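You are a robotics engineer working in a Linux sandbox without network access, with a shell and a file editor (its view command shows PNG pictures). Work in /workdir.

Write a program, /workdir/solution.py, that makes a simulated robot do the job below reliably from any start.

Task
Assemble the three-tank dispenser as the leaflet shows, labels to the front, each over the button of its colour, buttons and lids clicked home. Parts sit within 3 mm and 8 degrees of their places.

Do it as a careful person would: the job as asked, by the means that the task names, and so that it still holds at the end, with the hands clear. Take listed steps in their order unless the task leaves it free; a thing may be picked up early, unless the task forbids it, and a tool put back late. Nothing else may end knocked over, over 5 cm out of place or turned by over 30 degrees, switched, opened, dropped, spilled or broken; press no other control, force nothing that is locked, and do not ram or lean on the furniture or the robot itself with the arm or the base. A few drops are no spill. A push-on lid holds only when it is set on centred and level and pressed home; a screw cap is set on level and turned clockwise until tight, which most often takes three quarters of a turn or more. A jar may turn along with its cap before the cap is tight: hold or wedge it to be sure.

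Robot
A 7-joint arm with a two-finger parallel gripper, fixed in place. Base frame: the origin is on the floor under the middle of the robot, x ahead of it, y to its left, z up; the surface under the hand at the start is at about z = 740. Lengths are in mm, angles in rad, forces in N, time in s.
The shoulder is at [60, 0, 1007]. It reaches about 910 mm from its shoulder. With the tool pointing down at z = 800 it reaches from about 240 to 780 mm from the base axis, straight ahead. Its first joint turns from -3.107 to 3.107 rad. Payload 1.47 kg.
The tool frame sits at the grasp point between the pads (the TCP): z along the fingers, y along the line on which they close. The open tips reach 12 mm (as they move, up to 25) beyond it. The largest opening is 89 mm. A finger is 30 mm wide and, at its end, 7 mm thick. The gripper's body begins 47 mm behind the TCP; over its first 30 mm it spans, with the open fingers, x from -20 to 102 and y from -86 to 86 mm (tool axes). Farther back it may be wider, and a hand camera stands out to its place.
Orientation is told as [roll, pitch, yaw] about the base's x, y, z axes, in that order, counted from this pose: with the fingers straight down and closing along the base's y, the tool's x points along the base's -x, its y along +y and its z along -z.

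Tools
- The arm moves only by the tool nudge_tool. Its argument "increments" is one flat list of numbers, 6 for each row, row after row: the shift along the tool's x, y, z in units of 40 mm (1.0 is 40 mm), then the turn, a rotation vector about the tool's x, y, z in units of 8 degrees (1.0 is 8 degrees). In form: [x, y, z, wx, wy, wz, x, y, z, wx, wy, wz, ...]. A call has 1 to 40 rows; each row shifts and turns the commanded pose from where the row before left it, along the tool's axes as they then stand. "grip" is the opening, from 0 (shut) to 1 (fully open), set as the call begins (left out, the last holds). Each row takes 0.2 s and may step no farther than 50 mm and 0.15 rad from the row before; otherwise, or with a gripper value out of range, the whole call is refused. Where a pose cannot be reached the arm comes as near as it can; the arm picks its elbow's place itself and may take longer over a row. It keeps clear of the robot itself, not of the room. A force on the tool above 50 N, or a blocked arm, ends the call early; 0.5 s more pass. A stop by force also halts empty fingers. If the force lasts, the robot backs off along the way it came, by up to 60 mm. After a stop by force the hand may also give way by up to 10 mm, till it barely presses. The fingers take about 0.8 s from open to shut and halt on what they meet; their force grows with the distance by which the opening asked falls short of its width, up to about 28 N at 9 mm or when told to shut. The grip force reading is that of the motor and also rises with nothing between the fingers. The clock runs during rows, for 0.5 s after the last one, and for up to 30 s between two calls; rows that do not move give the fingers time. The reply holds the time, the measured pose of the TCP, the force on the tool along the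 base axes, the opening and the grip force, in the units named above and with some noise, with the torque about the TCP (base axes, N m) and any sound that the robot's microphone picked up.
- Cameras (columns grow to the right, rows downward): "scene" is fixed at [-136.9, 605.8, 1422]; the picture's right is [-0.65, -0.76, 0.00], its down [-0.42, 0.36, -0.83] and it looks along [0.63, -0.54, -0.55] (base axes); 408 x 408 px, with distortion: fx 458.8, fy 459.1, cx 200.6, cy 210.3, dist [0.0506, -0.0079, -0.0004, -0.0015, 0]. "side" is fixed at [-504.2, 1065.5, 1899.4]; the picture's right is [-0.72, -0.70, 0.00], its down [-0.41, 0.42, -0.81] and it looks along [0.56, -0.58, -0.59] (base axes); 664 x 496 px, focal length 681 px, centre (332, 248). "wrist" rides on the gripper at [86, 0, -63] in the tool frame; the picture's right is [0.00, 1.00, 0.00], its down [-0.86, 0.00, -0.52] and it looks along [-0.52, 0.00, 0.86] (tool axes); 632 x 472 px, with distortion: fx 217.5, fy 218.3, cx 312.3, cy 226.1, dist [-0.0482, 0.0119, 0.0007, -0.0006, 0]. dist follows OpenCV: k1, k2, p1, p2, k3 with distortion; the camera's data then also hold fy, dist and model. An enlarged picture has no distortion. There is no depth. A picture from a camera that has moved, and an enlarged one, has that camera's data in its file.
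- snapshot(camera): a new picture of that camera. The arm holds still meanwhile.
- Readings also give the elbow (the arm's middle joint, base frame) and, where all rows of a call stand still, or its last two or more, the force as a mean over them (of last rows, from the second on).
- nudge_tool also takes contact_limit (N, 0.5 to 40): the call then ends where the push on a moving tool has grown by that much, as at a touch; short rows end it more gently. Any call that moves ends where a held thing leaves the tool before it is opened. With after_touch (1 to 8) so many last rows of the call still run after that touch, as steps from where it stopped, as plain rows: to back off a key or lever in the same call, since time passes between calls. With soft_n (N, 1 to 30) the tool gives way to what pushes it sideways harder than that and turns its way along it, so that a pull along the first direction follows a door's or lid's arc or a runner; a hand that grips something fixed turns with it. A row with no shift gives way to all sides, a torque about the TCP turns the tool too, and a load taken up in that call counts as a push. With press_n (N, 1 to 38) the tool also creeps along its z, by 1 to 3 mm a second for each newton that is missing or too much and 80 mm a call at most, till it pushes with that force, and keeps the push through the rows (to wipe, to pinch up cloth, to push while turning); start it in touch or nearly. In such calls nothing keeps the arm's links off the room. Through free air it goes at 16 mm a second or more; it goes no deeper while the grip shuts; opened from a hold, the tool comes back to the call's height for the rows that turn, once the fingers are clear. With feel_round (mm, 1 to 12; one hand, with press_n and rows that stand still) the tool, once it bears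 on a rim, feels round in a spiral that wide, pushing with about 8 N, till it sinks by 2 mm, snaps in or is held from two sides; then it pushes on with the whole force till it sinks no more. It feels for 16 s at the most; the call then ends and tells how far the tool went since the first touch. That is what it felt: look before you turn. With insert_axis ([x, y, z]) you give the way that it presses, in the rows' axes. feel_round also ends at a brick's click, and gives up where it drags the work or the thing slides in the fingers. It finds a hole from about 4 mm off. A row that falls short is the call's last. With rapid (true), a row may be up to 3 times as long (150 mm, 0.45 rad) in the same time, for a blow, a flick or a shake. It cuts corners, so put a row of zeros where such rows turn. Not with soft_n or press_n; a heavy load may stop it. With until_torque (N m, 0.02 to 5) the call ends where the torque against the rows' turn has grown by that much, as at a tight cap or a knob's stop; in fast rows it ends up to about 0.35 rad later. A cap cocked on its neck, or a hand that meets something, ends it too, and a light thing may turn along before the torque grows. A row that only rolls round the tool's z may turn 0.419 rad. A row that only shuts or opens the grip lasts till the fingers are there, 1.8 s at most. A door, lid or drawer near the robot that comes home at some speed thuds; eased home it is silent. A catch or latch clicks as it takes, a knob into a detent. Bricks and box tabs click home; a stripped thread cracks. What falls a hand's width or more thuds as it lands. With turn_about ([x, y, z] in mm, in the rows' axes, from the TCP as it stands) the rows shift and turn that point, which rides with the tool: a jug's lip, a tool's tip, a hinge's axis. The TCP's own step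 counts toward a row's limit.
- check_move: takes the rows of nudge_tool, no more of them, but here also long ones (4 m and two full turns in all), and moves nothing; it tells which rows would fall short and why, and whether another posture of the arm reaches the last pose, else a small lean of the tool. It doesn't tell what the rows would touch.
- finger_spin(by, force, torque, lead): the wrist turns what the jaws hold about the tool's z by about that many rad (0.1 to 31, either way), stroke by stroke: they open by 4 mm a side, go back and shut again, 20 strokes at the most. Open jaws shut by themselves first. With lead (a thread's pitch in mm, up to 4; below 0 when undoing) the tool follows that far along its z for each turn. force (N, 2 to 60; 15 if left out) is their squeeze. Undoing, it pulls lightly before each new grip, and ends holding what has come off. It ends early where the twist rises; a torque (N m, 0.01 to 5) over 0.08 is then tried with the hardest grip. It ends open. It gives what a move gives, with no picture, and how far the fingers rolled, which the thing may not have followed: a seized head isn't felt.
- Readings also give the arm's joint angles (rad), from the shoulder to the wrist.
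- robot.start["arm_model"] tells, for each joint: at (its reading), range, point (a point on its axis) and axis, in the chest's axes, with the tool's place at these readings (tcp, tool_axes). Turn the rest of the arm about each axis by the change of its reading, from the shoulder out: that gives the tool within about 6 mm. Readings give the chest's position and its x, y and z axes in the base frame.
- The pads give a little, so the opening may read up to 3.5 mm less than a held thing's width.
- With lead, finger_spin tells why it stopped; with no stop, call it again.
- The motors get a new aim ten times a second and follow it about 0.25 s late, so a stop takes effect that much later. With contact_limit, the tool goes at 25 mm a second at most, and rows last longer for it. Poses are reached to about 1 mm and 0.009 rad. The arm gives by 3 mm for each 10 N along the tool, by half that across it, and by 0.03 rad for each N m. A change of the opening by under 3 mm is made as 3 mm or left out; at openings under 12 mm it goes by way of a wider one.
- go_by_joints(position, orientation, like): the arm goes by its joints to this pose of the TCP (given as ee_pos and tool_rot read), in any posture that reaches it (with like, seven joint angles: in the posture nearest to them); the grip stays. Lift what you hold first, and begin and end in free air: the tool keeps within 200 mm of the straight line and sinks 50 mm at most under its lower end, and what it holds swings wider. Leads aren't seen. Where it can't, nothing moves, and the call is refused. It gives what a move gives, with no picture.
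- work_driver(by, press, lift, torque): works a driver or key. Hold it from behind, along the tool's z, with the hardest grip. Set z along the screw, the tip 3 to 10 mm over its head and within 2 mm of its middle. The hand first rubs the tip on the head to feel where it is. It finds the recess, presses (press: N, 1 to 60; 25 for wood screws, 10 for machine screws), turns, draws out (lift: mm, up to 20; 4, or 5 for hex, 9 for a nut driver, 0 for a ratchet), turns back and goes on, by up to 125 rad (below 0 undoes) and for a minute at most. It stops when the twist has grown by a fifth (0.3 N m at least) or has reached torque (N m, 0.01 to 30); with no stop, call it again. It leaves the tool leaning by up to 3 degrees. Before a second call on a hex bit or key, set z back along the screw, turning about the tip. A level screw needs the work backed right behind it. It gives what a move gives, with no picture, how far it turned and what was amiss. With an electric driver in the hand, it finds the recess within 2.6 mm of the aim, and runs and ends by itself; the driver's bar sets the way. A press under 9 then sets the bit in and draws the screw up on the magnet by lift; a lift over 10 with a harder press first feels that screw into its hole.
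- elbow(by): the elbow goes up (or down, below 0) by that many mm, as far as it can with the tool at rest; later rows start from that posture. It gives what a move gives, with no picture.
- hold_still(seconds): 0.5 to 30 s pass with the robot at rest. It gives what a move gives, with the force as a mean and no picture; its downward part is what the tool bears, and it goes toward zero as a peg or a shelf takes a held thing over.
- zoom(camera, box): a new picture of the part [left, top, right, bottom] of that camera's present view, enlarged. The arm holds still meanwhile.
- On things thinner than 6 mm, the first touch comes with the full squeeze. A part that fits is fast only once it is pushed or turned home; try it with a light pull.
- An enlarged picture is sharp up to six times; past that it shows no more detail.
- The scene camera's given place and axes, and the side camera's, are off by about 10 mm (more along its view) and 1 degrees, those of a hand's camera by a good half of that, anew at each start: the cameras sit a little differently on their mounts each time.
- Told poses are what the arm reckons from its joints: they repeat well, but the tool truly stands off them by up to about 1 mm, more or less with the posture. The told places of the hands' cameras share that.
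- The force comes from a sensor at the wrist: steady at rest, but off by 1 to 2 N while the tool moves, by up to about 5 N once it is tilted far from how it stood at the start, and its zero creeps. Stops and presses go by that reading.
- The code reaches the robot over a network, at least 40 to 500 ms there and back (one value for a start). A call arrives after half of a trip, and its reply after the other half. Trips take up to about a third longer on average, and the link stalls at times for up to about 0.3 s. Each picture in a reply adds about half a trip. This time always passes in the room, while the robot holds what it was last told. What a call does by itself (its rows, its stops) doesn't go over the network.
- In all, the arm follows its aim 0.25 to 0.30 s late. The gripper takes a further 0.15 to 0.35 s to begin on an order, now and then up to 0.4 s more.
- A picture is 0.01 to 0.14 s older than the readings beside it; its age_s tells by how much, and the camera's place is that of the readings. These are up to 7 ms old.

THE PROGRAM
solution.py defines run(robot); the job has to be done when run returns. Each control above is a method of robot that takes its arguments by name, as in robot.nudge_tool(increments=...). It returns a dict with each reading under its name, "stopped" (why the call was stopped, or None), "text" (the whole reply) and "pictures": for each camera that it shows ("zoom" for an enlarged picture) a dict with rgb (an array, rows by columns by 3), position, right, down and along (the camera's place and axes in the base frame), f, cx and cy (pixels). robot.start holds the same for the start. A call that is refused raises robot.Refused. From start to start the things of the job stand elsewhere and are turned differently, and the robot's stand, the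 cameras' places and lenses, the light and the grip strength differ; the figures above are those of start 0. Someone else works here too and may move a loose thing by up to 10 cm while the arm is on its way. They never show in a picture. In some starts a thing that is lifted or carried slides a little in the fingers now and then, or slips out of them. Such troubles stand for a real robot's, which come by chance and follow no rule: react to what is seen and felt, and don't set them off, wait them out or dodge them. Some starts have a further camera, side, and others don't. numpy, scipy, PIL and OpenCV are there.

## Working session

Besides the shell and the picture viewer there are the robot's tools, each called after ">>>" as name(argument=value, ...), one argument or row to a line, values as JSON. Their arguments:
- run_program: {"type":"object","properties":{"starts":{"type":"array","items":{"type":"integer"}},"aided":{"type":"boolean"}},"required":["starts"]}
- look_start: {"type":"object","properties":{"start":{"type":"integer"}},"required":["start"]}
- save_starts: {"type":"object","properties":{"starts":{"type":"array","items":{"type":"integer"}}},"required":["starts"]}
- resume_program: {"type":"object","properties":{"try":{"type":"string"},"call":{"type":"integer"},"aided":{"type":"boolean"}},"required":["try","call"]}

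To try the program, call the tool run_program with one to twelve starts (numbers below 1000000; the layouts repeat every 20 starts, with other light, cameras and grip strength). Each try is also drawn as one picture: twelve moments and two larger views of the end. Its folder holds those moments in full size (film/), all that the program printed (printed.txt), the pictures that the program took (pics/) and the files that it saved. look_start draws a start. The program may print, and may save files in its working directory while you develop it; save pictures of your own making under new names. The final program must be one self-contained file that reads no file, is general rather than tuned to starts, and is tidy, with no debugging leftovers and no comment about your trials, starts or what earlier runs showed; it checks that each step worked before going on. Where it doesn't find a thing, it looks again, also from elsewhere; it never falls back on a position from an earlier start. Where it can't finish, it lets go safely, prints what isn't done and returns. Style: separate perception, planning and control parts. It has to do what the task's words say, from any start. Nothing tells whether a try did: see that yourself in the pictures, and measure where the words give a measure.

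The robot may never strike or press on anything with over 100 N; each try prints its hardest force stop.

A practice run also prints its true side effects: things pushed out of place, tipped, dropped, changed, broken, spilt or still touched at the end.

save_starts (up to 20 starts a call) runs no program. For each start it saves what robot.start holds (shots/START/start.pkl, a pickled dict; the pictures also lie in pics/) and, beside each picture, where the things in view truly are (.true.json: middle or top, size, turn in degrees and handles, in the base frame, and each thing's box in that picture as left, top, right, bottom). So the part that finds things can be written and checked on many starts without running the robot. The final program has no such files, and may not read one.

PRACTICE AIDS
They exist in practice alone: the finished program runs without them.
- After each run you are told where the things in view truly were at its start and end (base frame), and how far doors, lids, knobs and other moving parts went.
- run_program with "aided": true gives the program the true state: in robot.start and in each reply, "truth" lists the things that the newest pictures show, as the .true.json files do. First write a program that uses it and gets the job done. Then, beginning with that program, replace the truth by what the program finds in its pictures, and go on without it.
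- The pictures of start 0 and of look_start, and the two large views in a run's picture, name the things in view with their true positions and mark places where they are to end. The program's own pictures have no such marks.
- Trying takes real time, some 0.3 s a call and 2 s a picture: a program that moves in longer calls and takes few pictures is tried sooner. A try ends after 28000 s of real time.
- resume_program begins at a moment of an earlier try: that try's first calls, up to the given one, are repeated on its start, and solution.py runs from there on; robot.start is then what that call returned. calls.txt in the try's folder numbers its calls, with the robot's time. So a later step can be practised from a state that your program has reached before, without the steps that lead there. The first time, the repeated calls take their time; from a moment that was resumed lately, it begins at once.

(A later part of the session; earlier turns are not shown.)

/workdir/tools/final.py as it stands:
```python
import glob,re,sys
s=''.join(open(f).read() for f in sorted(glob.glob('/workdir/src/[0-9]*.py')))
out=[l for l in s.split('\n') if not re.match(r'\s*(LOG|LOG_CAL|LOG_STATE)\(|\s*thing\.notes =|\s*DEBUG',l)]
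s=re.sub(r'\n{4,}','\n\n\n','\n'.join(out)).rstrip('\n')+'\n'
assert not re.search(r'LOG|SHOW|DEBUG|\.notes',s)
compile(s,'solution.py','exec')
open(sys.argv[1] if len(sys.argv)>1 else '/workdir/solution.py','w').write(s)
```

View /workdir/runs/070_start78/film.png

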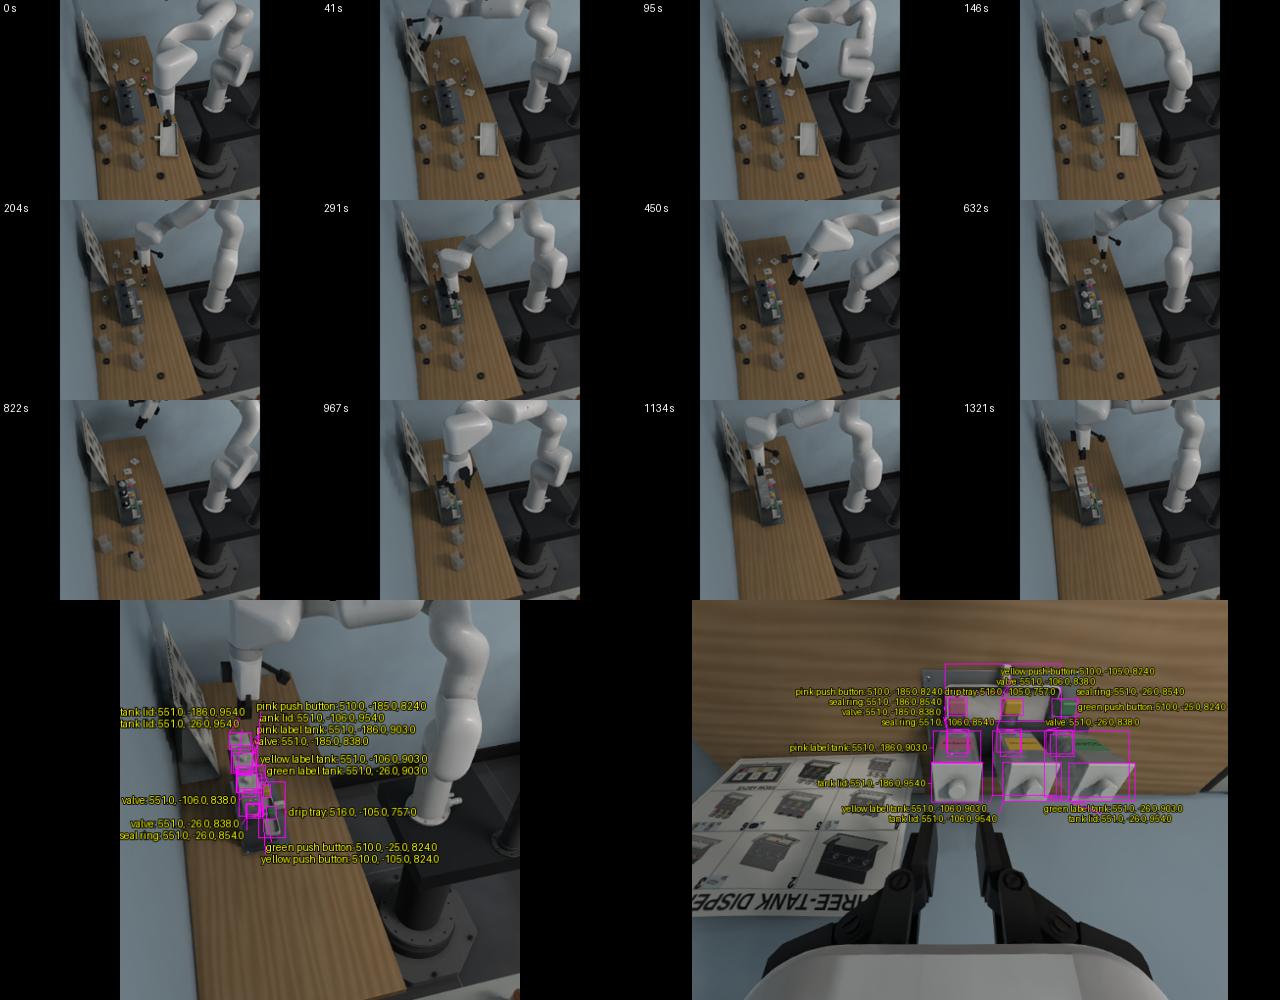

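>>> run_program(
  starts=[82,83,84,85,86,95],
)

```text
start 82: the program ran to its end; ended at 1007 s after 674 calls; force stops 1, the hardest at 50 N; side effects: none; picture: runs/071_start82/film.png
truly, at the start (base frame, mm): drip tray middle [307.0, 252.0, 752.0], turned -59.0 degrees; valve middle [315.0, -27.0, 770.0], turned 100.0 degrees; seal ring middle [577.0, -86.0, 744.0], turned 58.0 degrees; green label tank middle [584.0, 242.0, 785.0], turned -65.0 degrees; valve middle [570.0, -169.0, 770.0], turned -135.0 degrees; seal ring middle [588.0, 92.0, 744.0], turned -34.0 degrees; yellow label tank middle [500.0, 160.0, 785.0], turned -101.0 degrees; valve middle [442.0, -432.0, 770.0], turned 145.0 degrees; seal ring middle [562.0, 28.0, 744.0], turned 58.0 degrees; pink label tank middle [519.0, 337.0, 785.0], turned 105.0 degrees; green push button middle [252.0, -317.0, 753.0], turned -89.0 degrees; tank lid middle [345.0, -246.0, 752.0], turned -162.0 degrees; yellow push button middle [242.0, -372.0, 753.0], turned -103.0 degrees; tank lid middle [431.0, -336.0, 752.0], turned -80.0 degrees; pink push button middle [311.0, -310.0, 753.0], turned -94.0 degrees; tank lid middle [337.0, -374.0, 752.0], turned -76.0 degrees
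truly, at the end (base frame, mm): drip tray middle [416.0, -55.0, 757.0], turned -90.0 degrees; valve middle [449.0, 24.0, 838.0], turned -169.0 degrees; seal ring middle [450.0, -56.0, 854.0], turned -2.0 degrees; green label tank middle [449.0, 24.0, 903.0], turned -90.0 degrees; valve middle [450.0, -135.0, 838.0], turned -169.0 degrees; seal ring middle [450.0, -135.0, 854.0], turned -76.0 degrees; yellow label tank middle [450.0, -56.0, 903.0], turned -90.0 degrees; valve middle [450.0, -56.0, 838.0], turned 160.0 degrees; seal ring middle [449.0, 25.0, 854.0], turned 109.0 degrees; pink label tank middle [450.0, -135.0, 903.0], turned -90.0 degrees; green push button middle [410.0, 25.0, 824.0], turned -90.0 degrees; tank lid middle [449.0, 24.0, 954.0], turned -90.0 degrees; yellow push button middle [410.0, -55.0, 824.0], turned -90.0 degrees; tank lid middle [450.0, -56.0, 954.0], turned -90.0 degrees; pink push button middle [410.0, -135.0, 824.0], turned -90.0 degrees; tank lid middle [450.0, -135.0, 954.0], turned -90.0 degrees
The dispenser is assembled.

start 83: the program ran to its end; ended at 1066 s after 678 calls; force stops 0; side effects: none; picture: runs/071_start83/film.png
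truly, at the start (base frame, mm): drip tray middle [417.0, 374.0, 752.0], turned 67.0 degrees; valve middle [516.0, -446.0, 770.0], turned 100.0 degrees; seal ring middle [358.0, 147.0, 744.0], turned -113.0 degrees; green label tank middle [558.0, 285.0, 785.0], turned -84.0 degrees; valve middle [384.0, 54.0, 770.0], turned -15.0 degrees; seal ring middle [677.0, 201.0, 744.0], turned -118.0 degrees; yellow label tank middle [543.0, 195.0, 785.0], turned 70.0 degrees; valve middle [564.0, -292.0, 770.0], turned 11.0 degrees; seal ring middle [670.0, 279.0, 744.0], turned 148.0 degrees; pink label tank middle [648.0, 390.0, 785.0], turned 152.0 degrees; green push button middle [445.0, -209.0, 753.0], turned -95.0 degrees; tank lid middle [549.0, -219.0, 752.0], turned -126.0 degrees; yellow push button middle [347.0, -343.0, 753.0], turned -107.0 degrees; tank lid middle [447.0, -300.0, 752.0], turned -65.0 degrees; pink push button middle [345.0, -235.0, 753.0], turned -114.0 degrees; tank lid middle [408.0, -411.0, 752.0], turned -102.0 degrees
truly, at the end (base frame, mm): drip tray middle [516.0, -5.0, 757.0], turned -90.0 degrees; valve middle [550.0, 75.0, 838.0], turned 174.0 degrees; seal ring middle [550.0, 76.0, 854.0], turned -98.0 degrees; green label tank middle [551.0, 75.0, 903.0], turned -90.0 degrees; valve middle [550.0, -5.0, 838.0], turned -120.0 degrees; seal ring middle [550.0, -85.0, 854.0], turned -165.0 degrees; yellow label tank middle [550.0, -6.0, 903.0], turned -90.0 degrees; valve middle [550.0, -86.0, 838.0], turned 11.0 degrees; seal ring middle [550.0, -5.0, 854.0], turned 105.0 degrees; pink label tank middle [551.0, -86.0, 903.0], turned -90.0 degrees; green push button middle [510.0, 75.0, 824.0], turned -90.0 degrees; tank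 lid middle [551.0, -86.0, 954.0], turned -180.0 degrees; yellow push button middle [510.0, -5.0, 824.0], turned -90.0 degrees; tank lid middle [550.0, -6.0, 954.0], turned -90.0 degrees; pink push button middle [510.0, -85.0, 824.0], turned -90.0 degrees; tank lid middle [551.0, 75.0, 954.0], turned 0.0 degrees
The dispenser is assembled.

start 84: the program ran to its end; ended at 1131 s after 693 calls; force stops 0; side effects: none; picture: runs/071_start84/film.png
truly, at the start (base frame, mm): drip tray middle [458.0, 247.0, 752.0], turned -114.0 degrees; valve middle [710.0, -110.0, 770.0], turned -68.0 degrees; seal ring middle [425.0, 36.0, 744.0], turned 145.0 degrees; green label tank middle [670.0, 307.0, 785.0], turned 66.0 degrees; valve middle [604.0, -222.0, 770.0], turned -150.0 degrees; seal ring middle [688.0, 55.0, 744.0], turned 148.0 degrees; yellow label tank middle [612.0, 214.0, 785.0], turned -61.0 degrees; valve middle [468.0, -47.0, 770.0], turned -163.0 degrees; seal ring middle [520.0, 423.0, 744.0], turned 50.0 degrees; pink label tank middle [728.0, 392.0, 785.0], turned 94.0 degrees; green push button middle [406.0, -157.0, 753.0], turned -109.0 degrees; tank lid middle [480.0, -221.0, 752.0], turned -71.0 degrees; yellow push button middle [402.0, -264.0, 753.0], turned -60.0 degrees; tank lid middle [483.0, -303.0, 752.0], turned -104.0 degrees; pink push button middle [388.0, -211.0, 753.0], turned -85.0 degrees; tank lid middle [601.0, -342.0, 752.0], turned 51.0 degrees
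truly, at the end (base frame, mm): drip tray middle [566.0, -5.0, 757.0], turned -90.0 degrees; valve middle [599.0, -86.0, 838.0], turned -113.0 degrees; seal ring middle [600.0, 75.0, 854.0], turned 175.0 degrees; green label tank middle [601.0, 74.0, 903.0], turned -90.0 degrees; valve middle [600.0, -5.0, 838.0], turned -165.0 degrees; seal ring middle [600.0, -86.0, 854.0], turned 88.0 degrees; yellow label tank middle [601.0, -6.0, 903.0], turned -90.0 degrees; valve middle [600.0, 74.0, 838.0], turned -147.0 degrees; seal ring middle [600.0, -6.0, 854.0], turned -24.0 degrees; pink label tank middle [600.0, -86.0, 903.0], turned -90.0 degrees; green push button middle [560.0, 75.0, 824.0], turned -90.0 degrees; tank lid middle [601.0, 74.0, 954.0], turned 0.0 degrees; yellow push button middle [560.0, -5.0, 824.0], turned -90.0 degrees; tank lid middle [601.0, -6.0, 954.0], turned -90.0 degrees; pink push button middle [560.0, -85.0, 824.0], turned -90.0 degrees; tank lid middle [600.0, -86.0, 954.0], turned 0.0 degrees
The dispenser is assembled.

start 85: the program ran to its end; ended at 1064 s after 601 calls; force stops 0; side effects: none; picture: runs/071_start85/film.png
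truly, at the start (base frame, mm): drip tray middle [441.0, 337.0, 752.0], turned 74.0 degrees; valve middle [404.0, 5.0, 770.0], turned 71.0 degrees; seal ring middle [685.0, 2.0, 744.0], turned -43.0 degrees; green label tank middle [675.0, 193.0, 785.0], turned -72.0 degrees; valve middle [540.0, -266.0, 770.0], turned 160.0 degrees; seal ring middle [653.0, 76.0, 744.0], turned 38.0 degrees; yellow label tank middle [589.0, 194.0, 785.0], turned -104.0 degrees; valve middle [666.0, -146.0, 770.0], turned 92.0 degrees; seal ring middle [397.0, 90.0, 744.0], turned -59.0 degrees; pink label tank middle [572.0, 384.0, 785.0], turned -12.0 degrees; green push button middle [415.0, -314.0, 753.0], turned -118.0 degrees; tank lid middle [363.0, -181.0, 752.0], turned -81.0 degrees; yellow push button middle [392.0, -390.0, 753.0], turned -81.0 degrees; tank lid middle [510.0, -353.0, 752.0], turned -17.0 degrees; pink push button middle [333.0, -252.0, 753.0], turned -96.0 degrees; tank lid middle [410.0, -467.0, 752.0], turned -48.0 degrees
truly, at the end (base frame, mm): drip tray middle [516.0, -56.0, 757.0], turned -90.0 degrees; valve middle [550.0, -56.0, 838.0], turned 41.0 degrees; seal ring middle [550.0, -135.0, 854.0], turned -104.0 degrees; green label tank middle [550.0, 24.0, 903.0], turned -90.0 degrees; valve middle [550.0, 24.0, 838.0], turned -143.0 degrees; seal ring middle [550.0, -56.0, 854.0], turned -38.0 degrees; yellow label tank middle [551.0, -56.0, 903.0], turned -91.0 degrees; valve middle [550.0, -136.0, 838.0], turned 47.0 degrees; seal ring middle [550.0, 24.0, 854.0], turned -45.0 degrees; pink label tank middle [550.0, -136.0, 903.0], turned -90.0 degrees; green push button middle [510.0, 25.0, 824.0], turned -90.0 degrees; tank lid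 middle [550.0, 24.0, 954.0], turned 0.0 degrees; yellow push button middle [510.0, -55.0, 824.0], turned -90.0 degrees; tank lid middle [551.0, -56.0, 954.0], turned -1.0 degrees; pink push button middle [510.0, -135.0, 824.0], turned -90.0 degrees; tank lid middle [550.0, -136.0, 954.0], turned -90.0 degrees
The dispenser is assembled.

start 86: the program ran to its end; ended at 1837 s after 898 calls; force stops 0; side effects: none; picture: runs/071_start86/film.png
truly, at the start (base frame, mm): drip tray middle [398.0, 239.0, 752.0], turned -93.0 degrees; seal ring middle [527.0, 283.0, 744.0], turned 166.0 degrees; green label tank middle [627.0, 348.0, 785.0], turned -61.0 degrees; valve middle [521.0, -356.0, 770.0], turned -84.0 degrees; seal ring middle [647.0, 80.0, 744.0], turned -80.0 degrees; yellow label tank middle [622.0, 184.0, 785.0], turned -93.0 degrees; valve middle [344.0, -486.0, 770.0], turned -148.0 degrees; seal ring middle [326.0, 17.0, 744.0], turned -147.0 degrees; pink label tank middle [619.0, 441.0, 785.0], turned -172.0 degrees; green push button middle [334.0, -270.0, 753.0], turned -121.0 degrees; tank lid middle [505.0, -223.0, 752.0], turned -131.0 degrees; yellow push button middle [290.0, -373.0, 753.0], turned -95.0 degrees; tank lid middle [438.0, -314.0, 752.0], turned -91.0 degrees; pink push button middle [330.0, -67.0, 753.0], turned -95.0 degrees; tank lid middle [454.0, -382.0, 752.0], turned -93.0 degrees
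truly, at the end (base frame, mm): drip tray middle [466.0, -4.0, 757.0], turned -90.0 degrees; valve middle [500.0, -85.0, 838.0], turned 86.0 degrees; seal ring middle [500.0, 74.0, 854.0], turned -164.0 degrees; green label tank middle [500.0, 74.0, 903.0], turned -90.0 degrees; valve middle [500.0, -5.0, 838.0], turned -81.0 degrees; seal ring middle [500.0, -85.0, 854.0], turned -36.0 degrees; yellow label tank middle [500.0, -5.0, 903.0], turned -90.0 degrees; valve middle [500.0, 75.0, 838.0], turned -58.0 degrees; seal ring middle [500.0, -6.0, 854.0], turned 165.0 degrees; pink label tank middle [500.0, -84.0, 903.0], turned -91.0 degrees; green push button middle [460.0, 75.0, 824.0], turned 91.0 degrees; tank lid middle [500.0, -84.0, 954.0], turned 179.0 degrees; yellow push button middle [460.0, -5.0, 824.0], turned -90.0 degrees; tank lid middle [500.0, -5.0, 954.0], turned -90.0 degrees; pink push button middle [460.0, -85.0, 824.0], turned -90.0 degrees; tank lid middle [500.0, 74.0, 954.0], turned 0.0 degrees
The dispenser is assembled.

start 95: the program ran to its end; ended at 1223 s after 893 calls; force stops 0; side effects: none; picture: runs/071_start95/film.png
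truly, at the start (base frame, mm): drip tray middle [551.0, 206.0, 752.0], turned 91.0 degrees; valve middle [631.0, -383.0, 770.0], turned -135.0 degrees; seal ring middle [776.0, 132.0, 744.0], turned -36.0 degrees; green label tank middle [692.0, 182.0, 785.0], turned -80.0 degrees; valve middle [707.0, -71.0, 770.0], turned 44.0 degrees; seal ring middle [531.0, 386.0, 744.0], turned -135.0 degrees; yellow label tank middle [755.0, 42.0, 785.0], turned -126.0 degrees; valve middle [455.0, -548.0, 770.0], turned 64.0 degrees; seal ring middle [779.0, -173.0, 744.0], turned 47.0 degrees; pink label tank middle [763.0, 245.0, 785.0], turned -91.0 degrees; green push button middle [559.0, -400.0, 753.0], turned -103.0 degrees; tank lid middle [461.0, -248.0, 752.0], turned -96.0 degrees; yellow push button middle [555.0, -486.0, 753.0], turned -99.0 degrees; tank lid middle [641.0, -299.0, 752.0], turned -61.0 degrees; pink push button middle [506.0, -341.0, 753.0], turned -59.0 degrees; tank lid middle [622.0, -522.0, 752.0], turned -11.0 degrees
truly, at the end (base frame, mm): drip tray middle [616.0, -105.0, 757.0], turned -90.0 degrees; valve middle [650.0, -25.0, 838.0], turned -135.0 degrees; seal ring middle [651.0, -104.0, 854.0], turned -68.0 degrees; green label tank middle [651.0, -26.0, 903.0], turned -90.0 degrees; valve middle [650.0, -185.0, 838.0], turned -136.0 degrees; seal ring middle [650.0, -25.0, 854.0], turned 159.0 degrees; yellow label tank middle [650.0, -105.0, 903.0], turned -91.0 degrees; valve middle [650.0, -105.0, 838.0], turned 78.0 degrees; seal ring middle [651.0, -185.0, 854.0], turned 75.0 degrees; pink label tank middle [651.0, -185.0, 903.0], turned -91.0 degrees; green push button middle [610.0, -25.0, 824.0], turned -90.0 degrees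; tank lid middle [651.0, -26.0, 954.0], turned -90.0 degrees; yellow push button middle [610.0, -105.0, 824.0], turned -90.0 degrees; tank lid middle [650.0, -105.0, 954.0], turned -91.0 degrees; pink push button middle [610.0, -185.0, 824.0], turned -90.0 degrees; tank lid middle [651.0, -185.0, 954.0], turned -1.0 degrees
The dispenser is assembled.
```

```bash
cd /workdir && cmp solution.py /tmp/final_v5.py; cat runs/071_start86/printed.txt | tail -5; head -3 runs/071_start82/calls.txt | cut -c1-300; grep -n -i "stop\|left the tool\|thud" runs/071_start82/calls.txt | grep -v -i "contact\|touch" | cut -c1-260 | head; echo; grep -n -i "left the tool\|thud\|click\|snap" runs/071_start86/calls.txt | grep -v snapshot | cut -c1-220 | head -30; grep -n -i -A8 '"button"' src/20_shapes.py | head -70; cat /tmp/mom3.py
```

```text
The dispenser is assembled.
1 0.9 s nudge_tool
2 1.8 s check_move
3 8.0 s nudge_tool

91:    "button": [box((-10, 10), (-13, 13), (0, 26), 4.0),
92-               lathe([(7, 10), (7, 20.5), (5.5, 22)], (0, 0, 13), 0)],
93-    "valve": [lathe([(10.3, 0), (12, 1.7), (12, 30)]), lathe([(18, 29.8), (18, 41.1), (17.3, 41.8)]),
94-              lathe([(6, 41.8), (6, 58.6), (4.6, 60)]), lathe([(4.6, 60)])],
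95-    "ring": [lathe([(16, 0), (16, 8)]), lathe([(16, 8)]), lathe([(7.2, 8)])],
96-    "tank": [slab(25, 25, 4.6, (2.5, 90), foot=2.5), slab(25, 25, 4.6, (90,)), LABEL],
97-    "lid": [box((-21.2, 21.2), (-21.2, 21.2), (0, 7)), box((-25.5, 25.5), (-25.5, 25.5), (6.8, 10.9), 1.2),
98-            lathe([(7.9, 10.9), (9, 21.7), (8.1, 25)]), lathe([(8.1, 25)])]}
99-
--
111:RESTS = {"tray": {0: 360}, "button": {0: 360, -90: 90}, "valve": {0: 0, 78: 360}, "ring": {0: 0, 90: 180},
112-         "tank": {0: 90, 90: 360, 180: 90}, "lid": {0: 90, 141: 360, 180: 90}}
113-
114-
115-def squeezed(kind, hand, gap):
116-    """A part's shape in a hand with this opening and this pose in its axes: a rubber ring turns oval."""
117-    if kind != "ring":
118-        return SHAPES[kind]
119-    across, squash = hand[:3, 1], np.clip((31.5 - gap) / 45, 0, 0.08)
import sys,glob,cv2,numpy as np,os
r=sys.argv[2]; want=[int(a) for a in sys.argv[3:]]
calls=[l.split() for l in open(r+'/calls.txt')]
pc=[int(l[0]) for l in calls if l[3] in('zoom','snapshot')]
fs=[f for f in sorted(glob.glob(r+'/pics/*.png'),key=lambda f:int(os.path.basename(f).split('_')[0])) if not os.path.basename(f).startswith('000')]
print(len(fs),len(pc)); ims=[]
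for w in want:
    i=min(k for k,c in enumerate(pc) if c>=w)
    if i>=len(fs): continue
    im=np.clip((cv2.resize(cv2.imread(fs[i]),(320,240))/255.)**0.6*255,0,255).astype('uint8')
    cv2.putText(im,f"call {pc[i]}",(4,16),0,0.5,(0,255,255),1); ims.append(im)
while len(ims)%4: ims.append(ims[0]*0)
cv2.imwrite(sys.argv[1],np.vstack([np.hstack(ims[i:i+4]) for i in range(0,len(ims),4)]))
```

View /workdir/runs/071_start86/film.png

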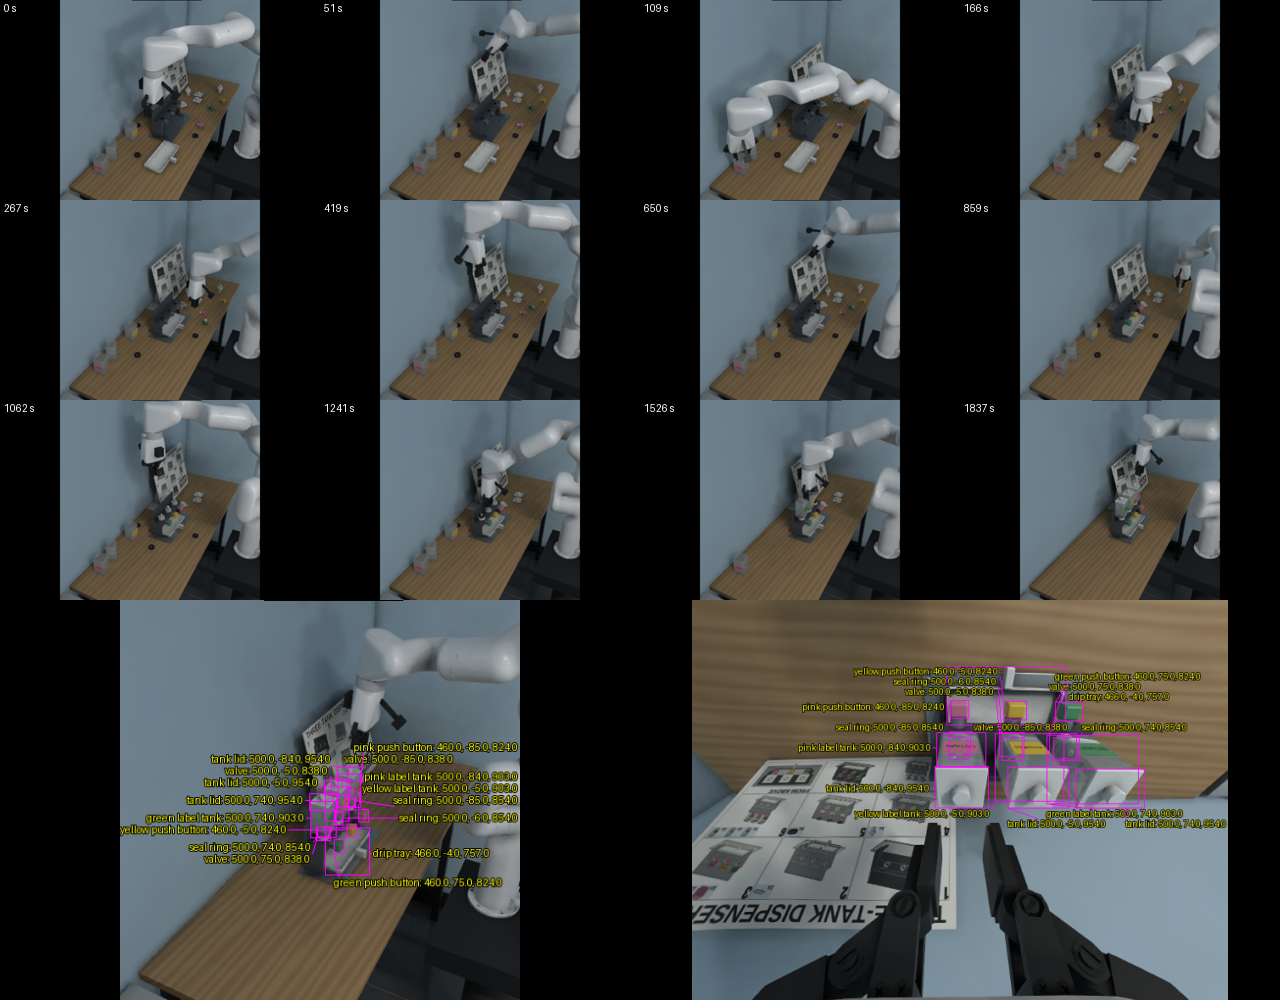

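```bash
cd /workdir && awk '$2>230 && $2<800 && ($4=="zoom"||$4=="snapshot"){printf "%s:%s ", $1, $2}' runs/071_start86/calls.txt; echo; ls runs/071_start86 runs/071_start82; sed -n 60,66p runs/071_start82/calls.txt; C=$(awk '$2>250 && $2<760 && ($4=="zoom"){print $1}' runs/071_start86/calls.txt | awk 'NR<=14 || NR%2==0' | head -36); python3 /tmp/mom3.py view/s86_button.png runs/071_start86 $C; C=$(awk '($4=="zoom"){print $1}' runs/071_start82/calls.txt | wc -l); echo $C; awk 'NF>4' runs/071_start82/calls.txt | cut -c1-200 | head -40
```

```text
115:243.5 117:247.9 120:252.9 122:255.4 133:281.2 134:281.9 140:297.7 141:298.4 144:303.0 145:303.8 148:309.3 149:310.2 152:314.8 153:315.5 160:330.1 161:330.9 164:335.4 165:336.2 168:340.5 169:341.3 172:364.7 177:376.7 179:381.3 182:386.2 184:388.8 187:397.6 198:427.3 199:428.2 205:444.1 206:444.8 209:449.5 210:450.2 213:455.5 214:456.4 217:460.9 218:461.6 231:487.6 232:488.3 235:492.7 236:493.4 239:497.7 240:498.4 243:519.1 246:523.3 249:527.9 253:540.9 259:565.0 260:565.8 267:587.1 268:587.8 271:593.4 272:594.2 275:600.4 276:601.2 279:606.0 280:606.8 287:623.0 288:623.7 291:628.1 292:628.8 295:633.1 296:633.9 299:657.5 304:669.0 306:673.4 309:678.5 311:681.2 315:693.6 333:722.0 339:739.3 341:743.7 345:750.1 347:752.8 350:762.4 366:788.8 371:796.4 
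runs/071_start82:
calls.txt
film
film.png
pics
printed.txt
solution.py

runs/071_start86:
calls.txt
film
film.png
pics
printed.txt
solution.py
60 102.8 s snapshot
61 104.6 s nudge_tool
62 104.7 s zoom
63 105.7 s nudge_tool
64 108.2 s nudge_tool
65 109.0 s nudge_tool
66 109.2 s zoom
234 234
136
```

View /workdir/view/s86_button.png

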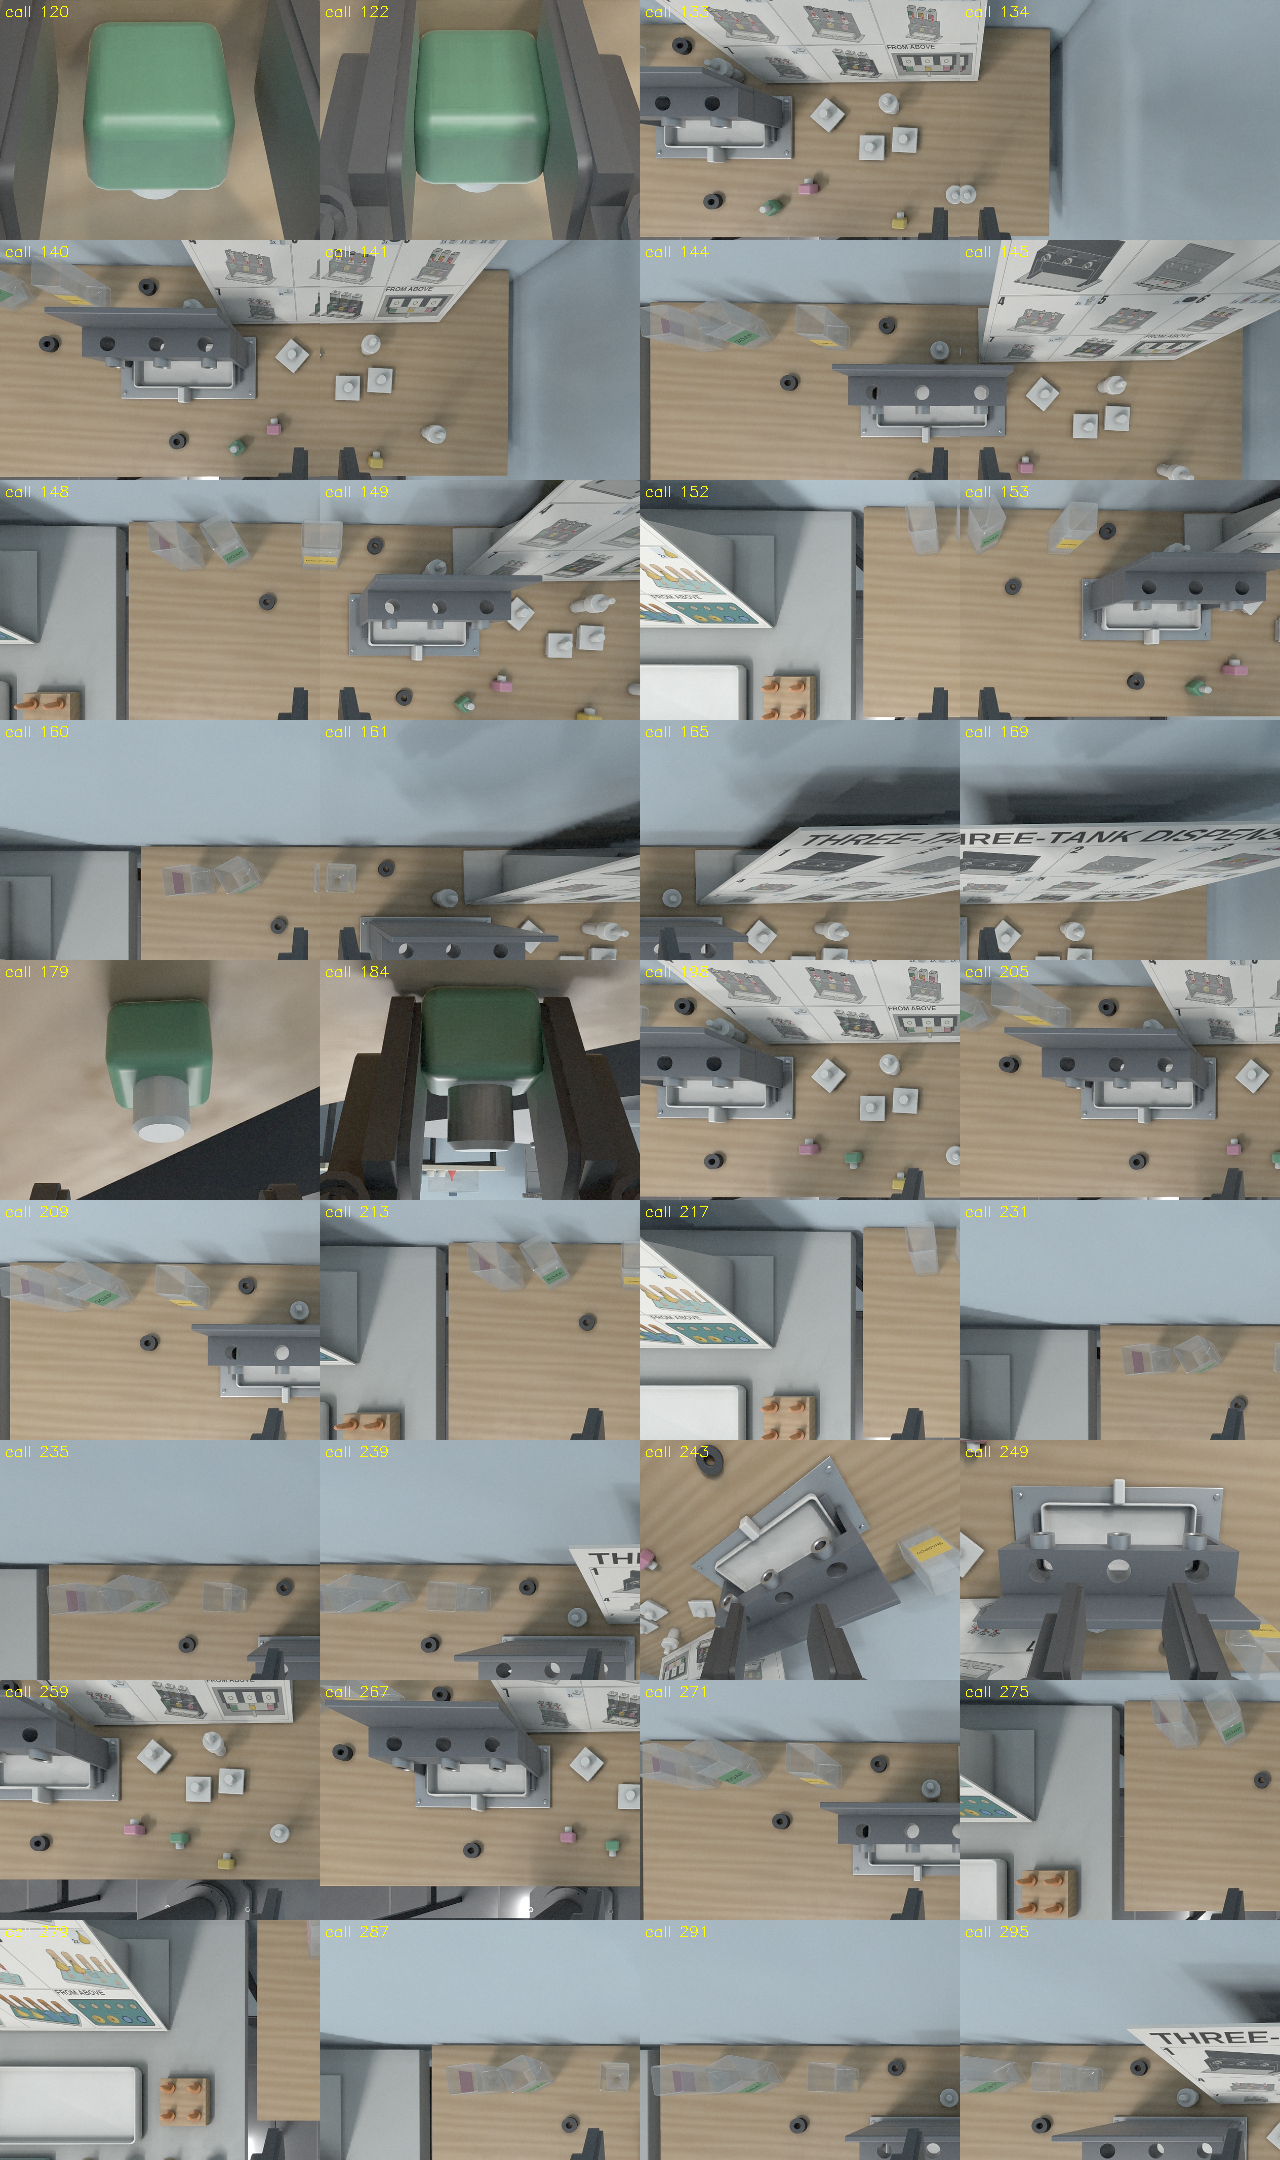

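```bash
cd /workdir && python3 /tmp/mom3.py view/s86_seat.png runs/071_start86 309 311 315 333 && python3 - <<'EOF'
import glob,os,cv2,numpy as np
r='runs/071_start82'
calls=[l.split() for l in open(r+'/calls.txt')]
pc=[int(l[0]) for l in calls if l[3] in('zoom','snapshot')]
fs=[f for f in sorted(glob.glob(r+'/pics/*.png'),key=lambda f:int(os.path.basename(f).split('_')[0])) if not os.path.basename(f).startswith('000')]
ims=[]
for c,f in list(zip(pc,fs))[18:]:
    im=np.clip((cv2.resize(cv2.imread(f),(160,120),interpolation=cv2.INTER_AREA)/255.)**0.6*255,0,255).astype('uint8')
    cv2.putText(im,f"{c}",(2,12),0,0.45,(0,255,255),1); ims.append(im)
while len(ims)%11: ims.append(ims[0]*0)
cv2.imwrite('view/s82_all.png',np.vstack([np.hstack(ims[i:i+11]) for i in range(0,len(ims),11)]))
print([(l[0],l[1],l[3]) for l in calls if l[3] not in('zoom','snapshot','nudge_tool','check_move')])
EOF
cat runs/071_start82/printed.txt; cp solution.py /tmp/final.py; python3 /tmp/u.py; grep -n "LOG\|DEBUG\|open(\|truth\|start [0-9]" solution.py
```

```text
234 234
[('24', '33.8', 'elbow'), ('25', '36.6', 'go_by_joints'), ('78', '134.1', 'go_by_joints'), ('113', '182.9', 'elbow'), ('114', '185.7', 'go_by_joints'), ('172', '292.8', 'elbow'), ('173', '295.7', 'go_by_joints'), ('617', '936.9', 'elbow'), ('620', '940.4', 'elbow'), ('621', '943.2', 'go_by_joints')]
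The dispenser is assembled.
unused def run
undefined set()
unused attrs set()
```

View /workdir/view/s86_seat.png

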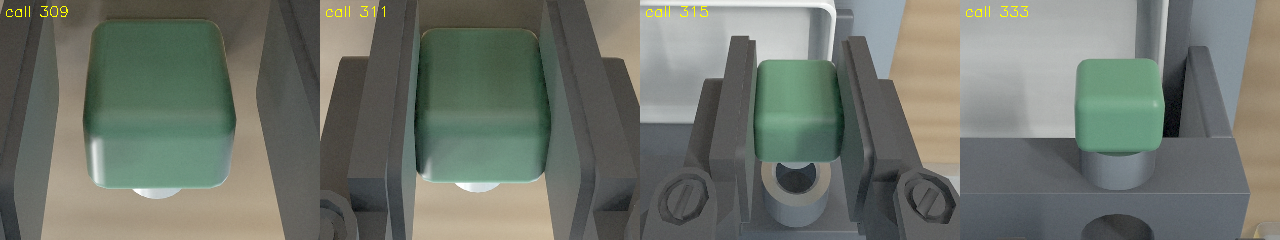

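View /workdir/view/s82_all.png

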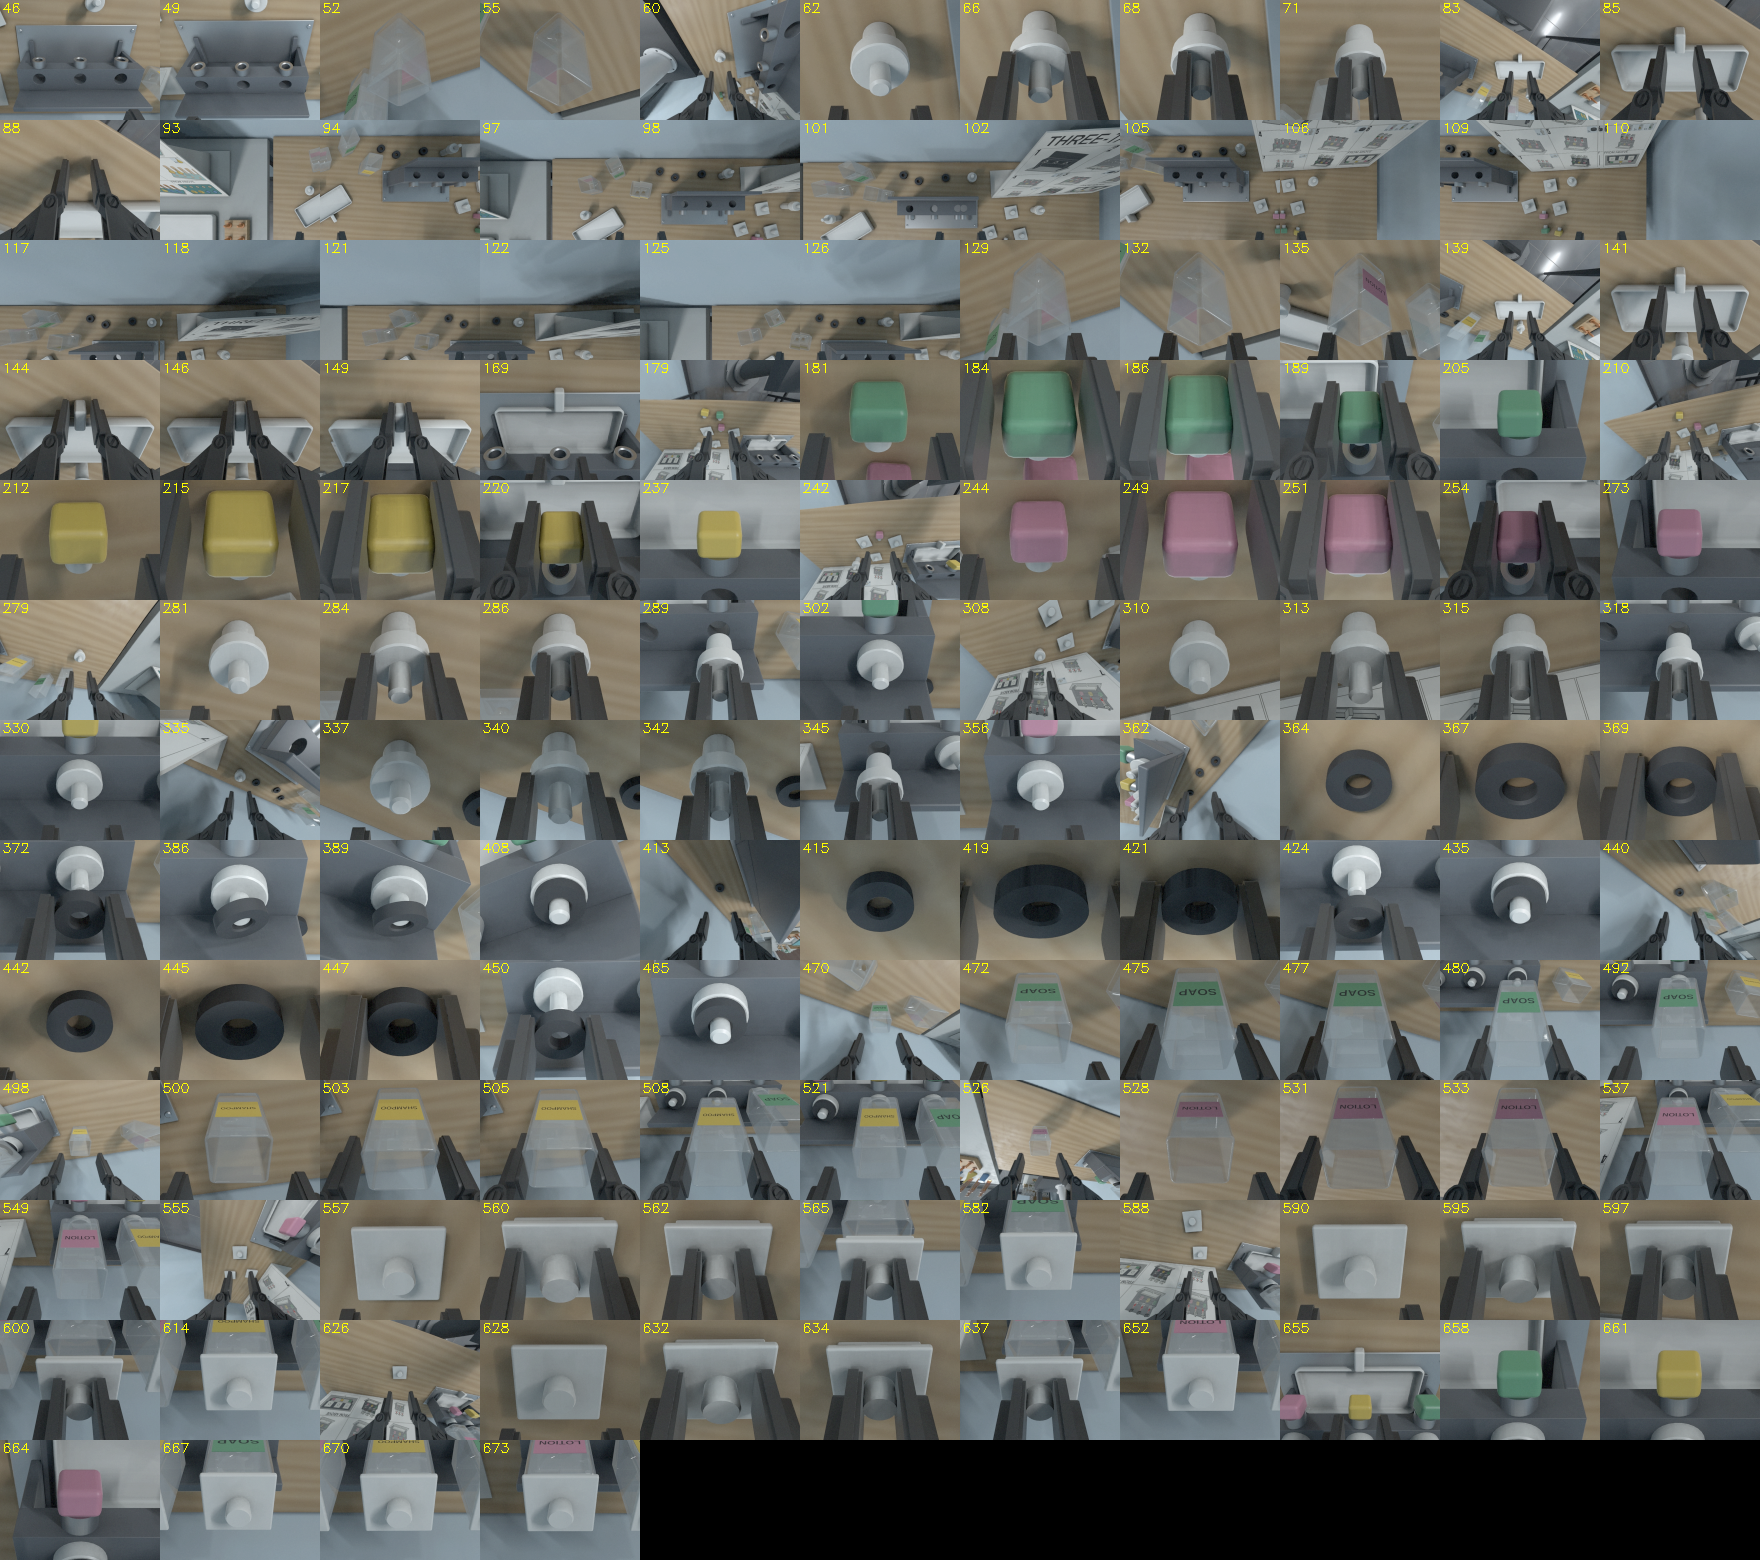

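```bash
cd /workdir && python3 - <<'EOF'
import glob,os,cv2,numpy as np
def sheet(r,out):
    calls=[l.split() for l in open(r+'/calls.txt')]
    pc=[int(l[0]) for l in calls if l[3] in('zoom','snapshot')]
    fs=[f for f in sorted(glob.glob(r+'/pics/*.png'),key=lambda f:int(os.path.basename(f).split('_')[0])) if not os.path.basename(f).startswith('000')]
    ims=[]
    for c,f in list(zip(pc,fs))[18:]:
        im=np.clip((cv2.resize(cv2.imread(f),(128,96),interpolation=cv2.INTER_AREA)/255.)**0.6*255,0,255).astype('uint8')
        cv2.putText(im,f"{c}",(2,12),0,0.42,(0,255,255),1); ims.append(im)
    while len(ims)%15: ims.append(ims[0]*0)
    return np.vstack([np.hstack(ims[i:i+15]) for i in range(0,len(ims),15)])
cv2.imwrite('view/s78_all.png',sheet('runs/070_start78',0))
cv2.imwrite('view/s95_all.png',sheet('runs/071_start95',0))
a,b=sheet('runs/071_start83',0),sheet('runs/071_start84',0)
cv2.imwrite('view/s83_84_all.png',np.vstack([a,a[:20]*0+255,b]))
EOF
```

```text
(no output)
```

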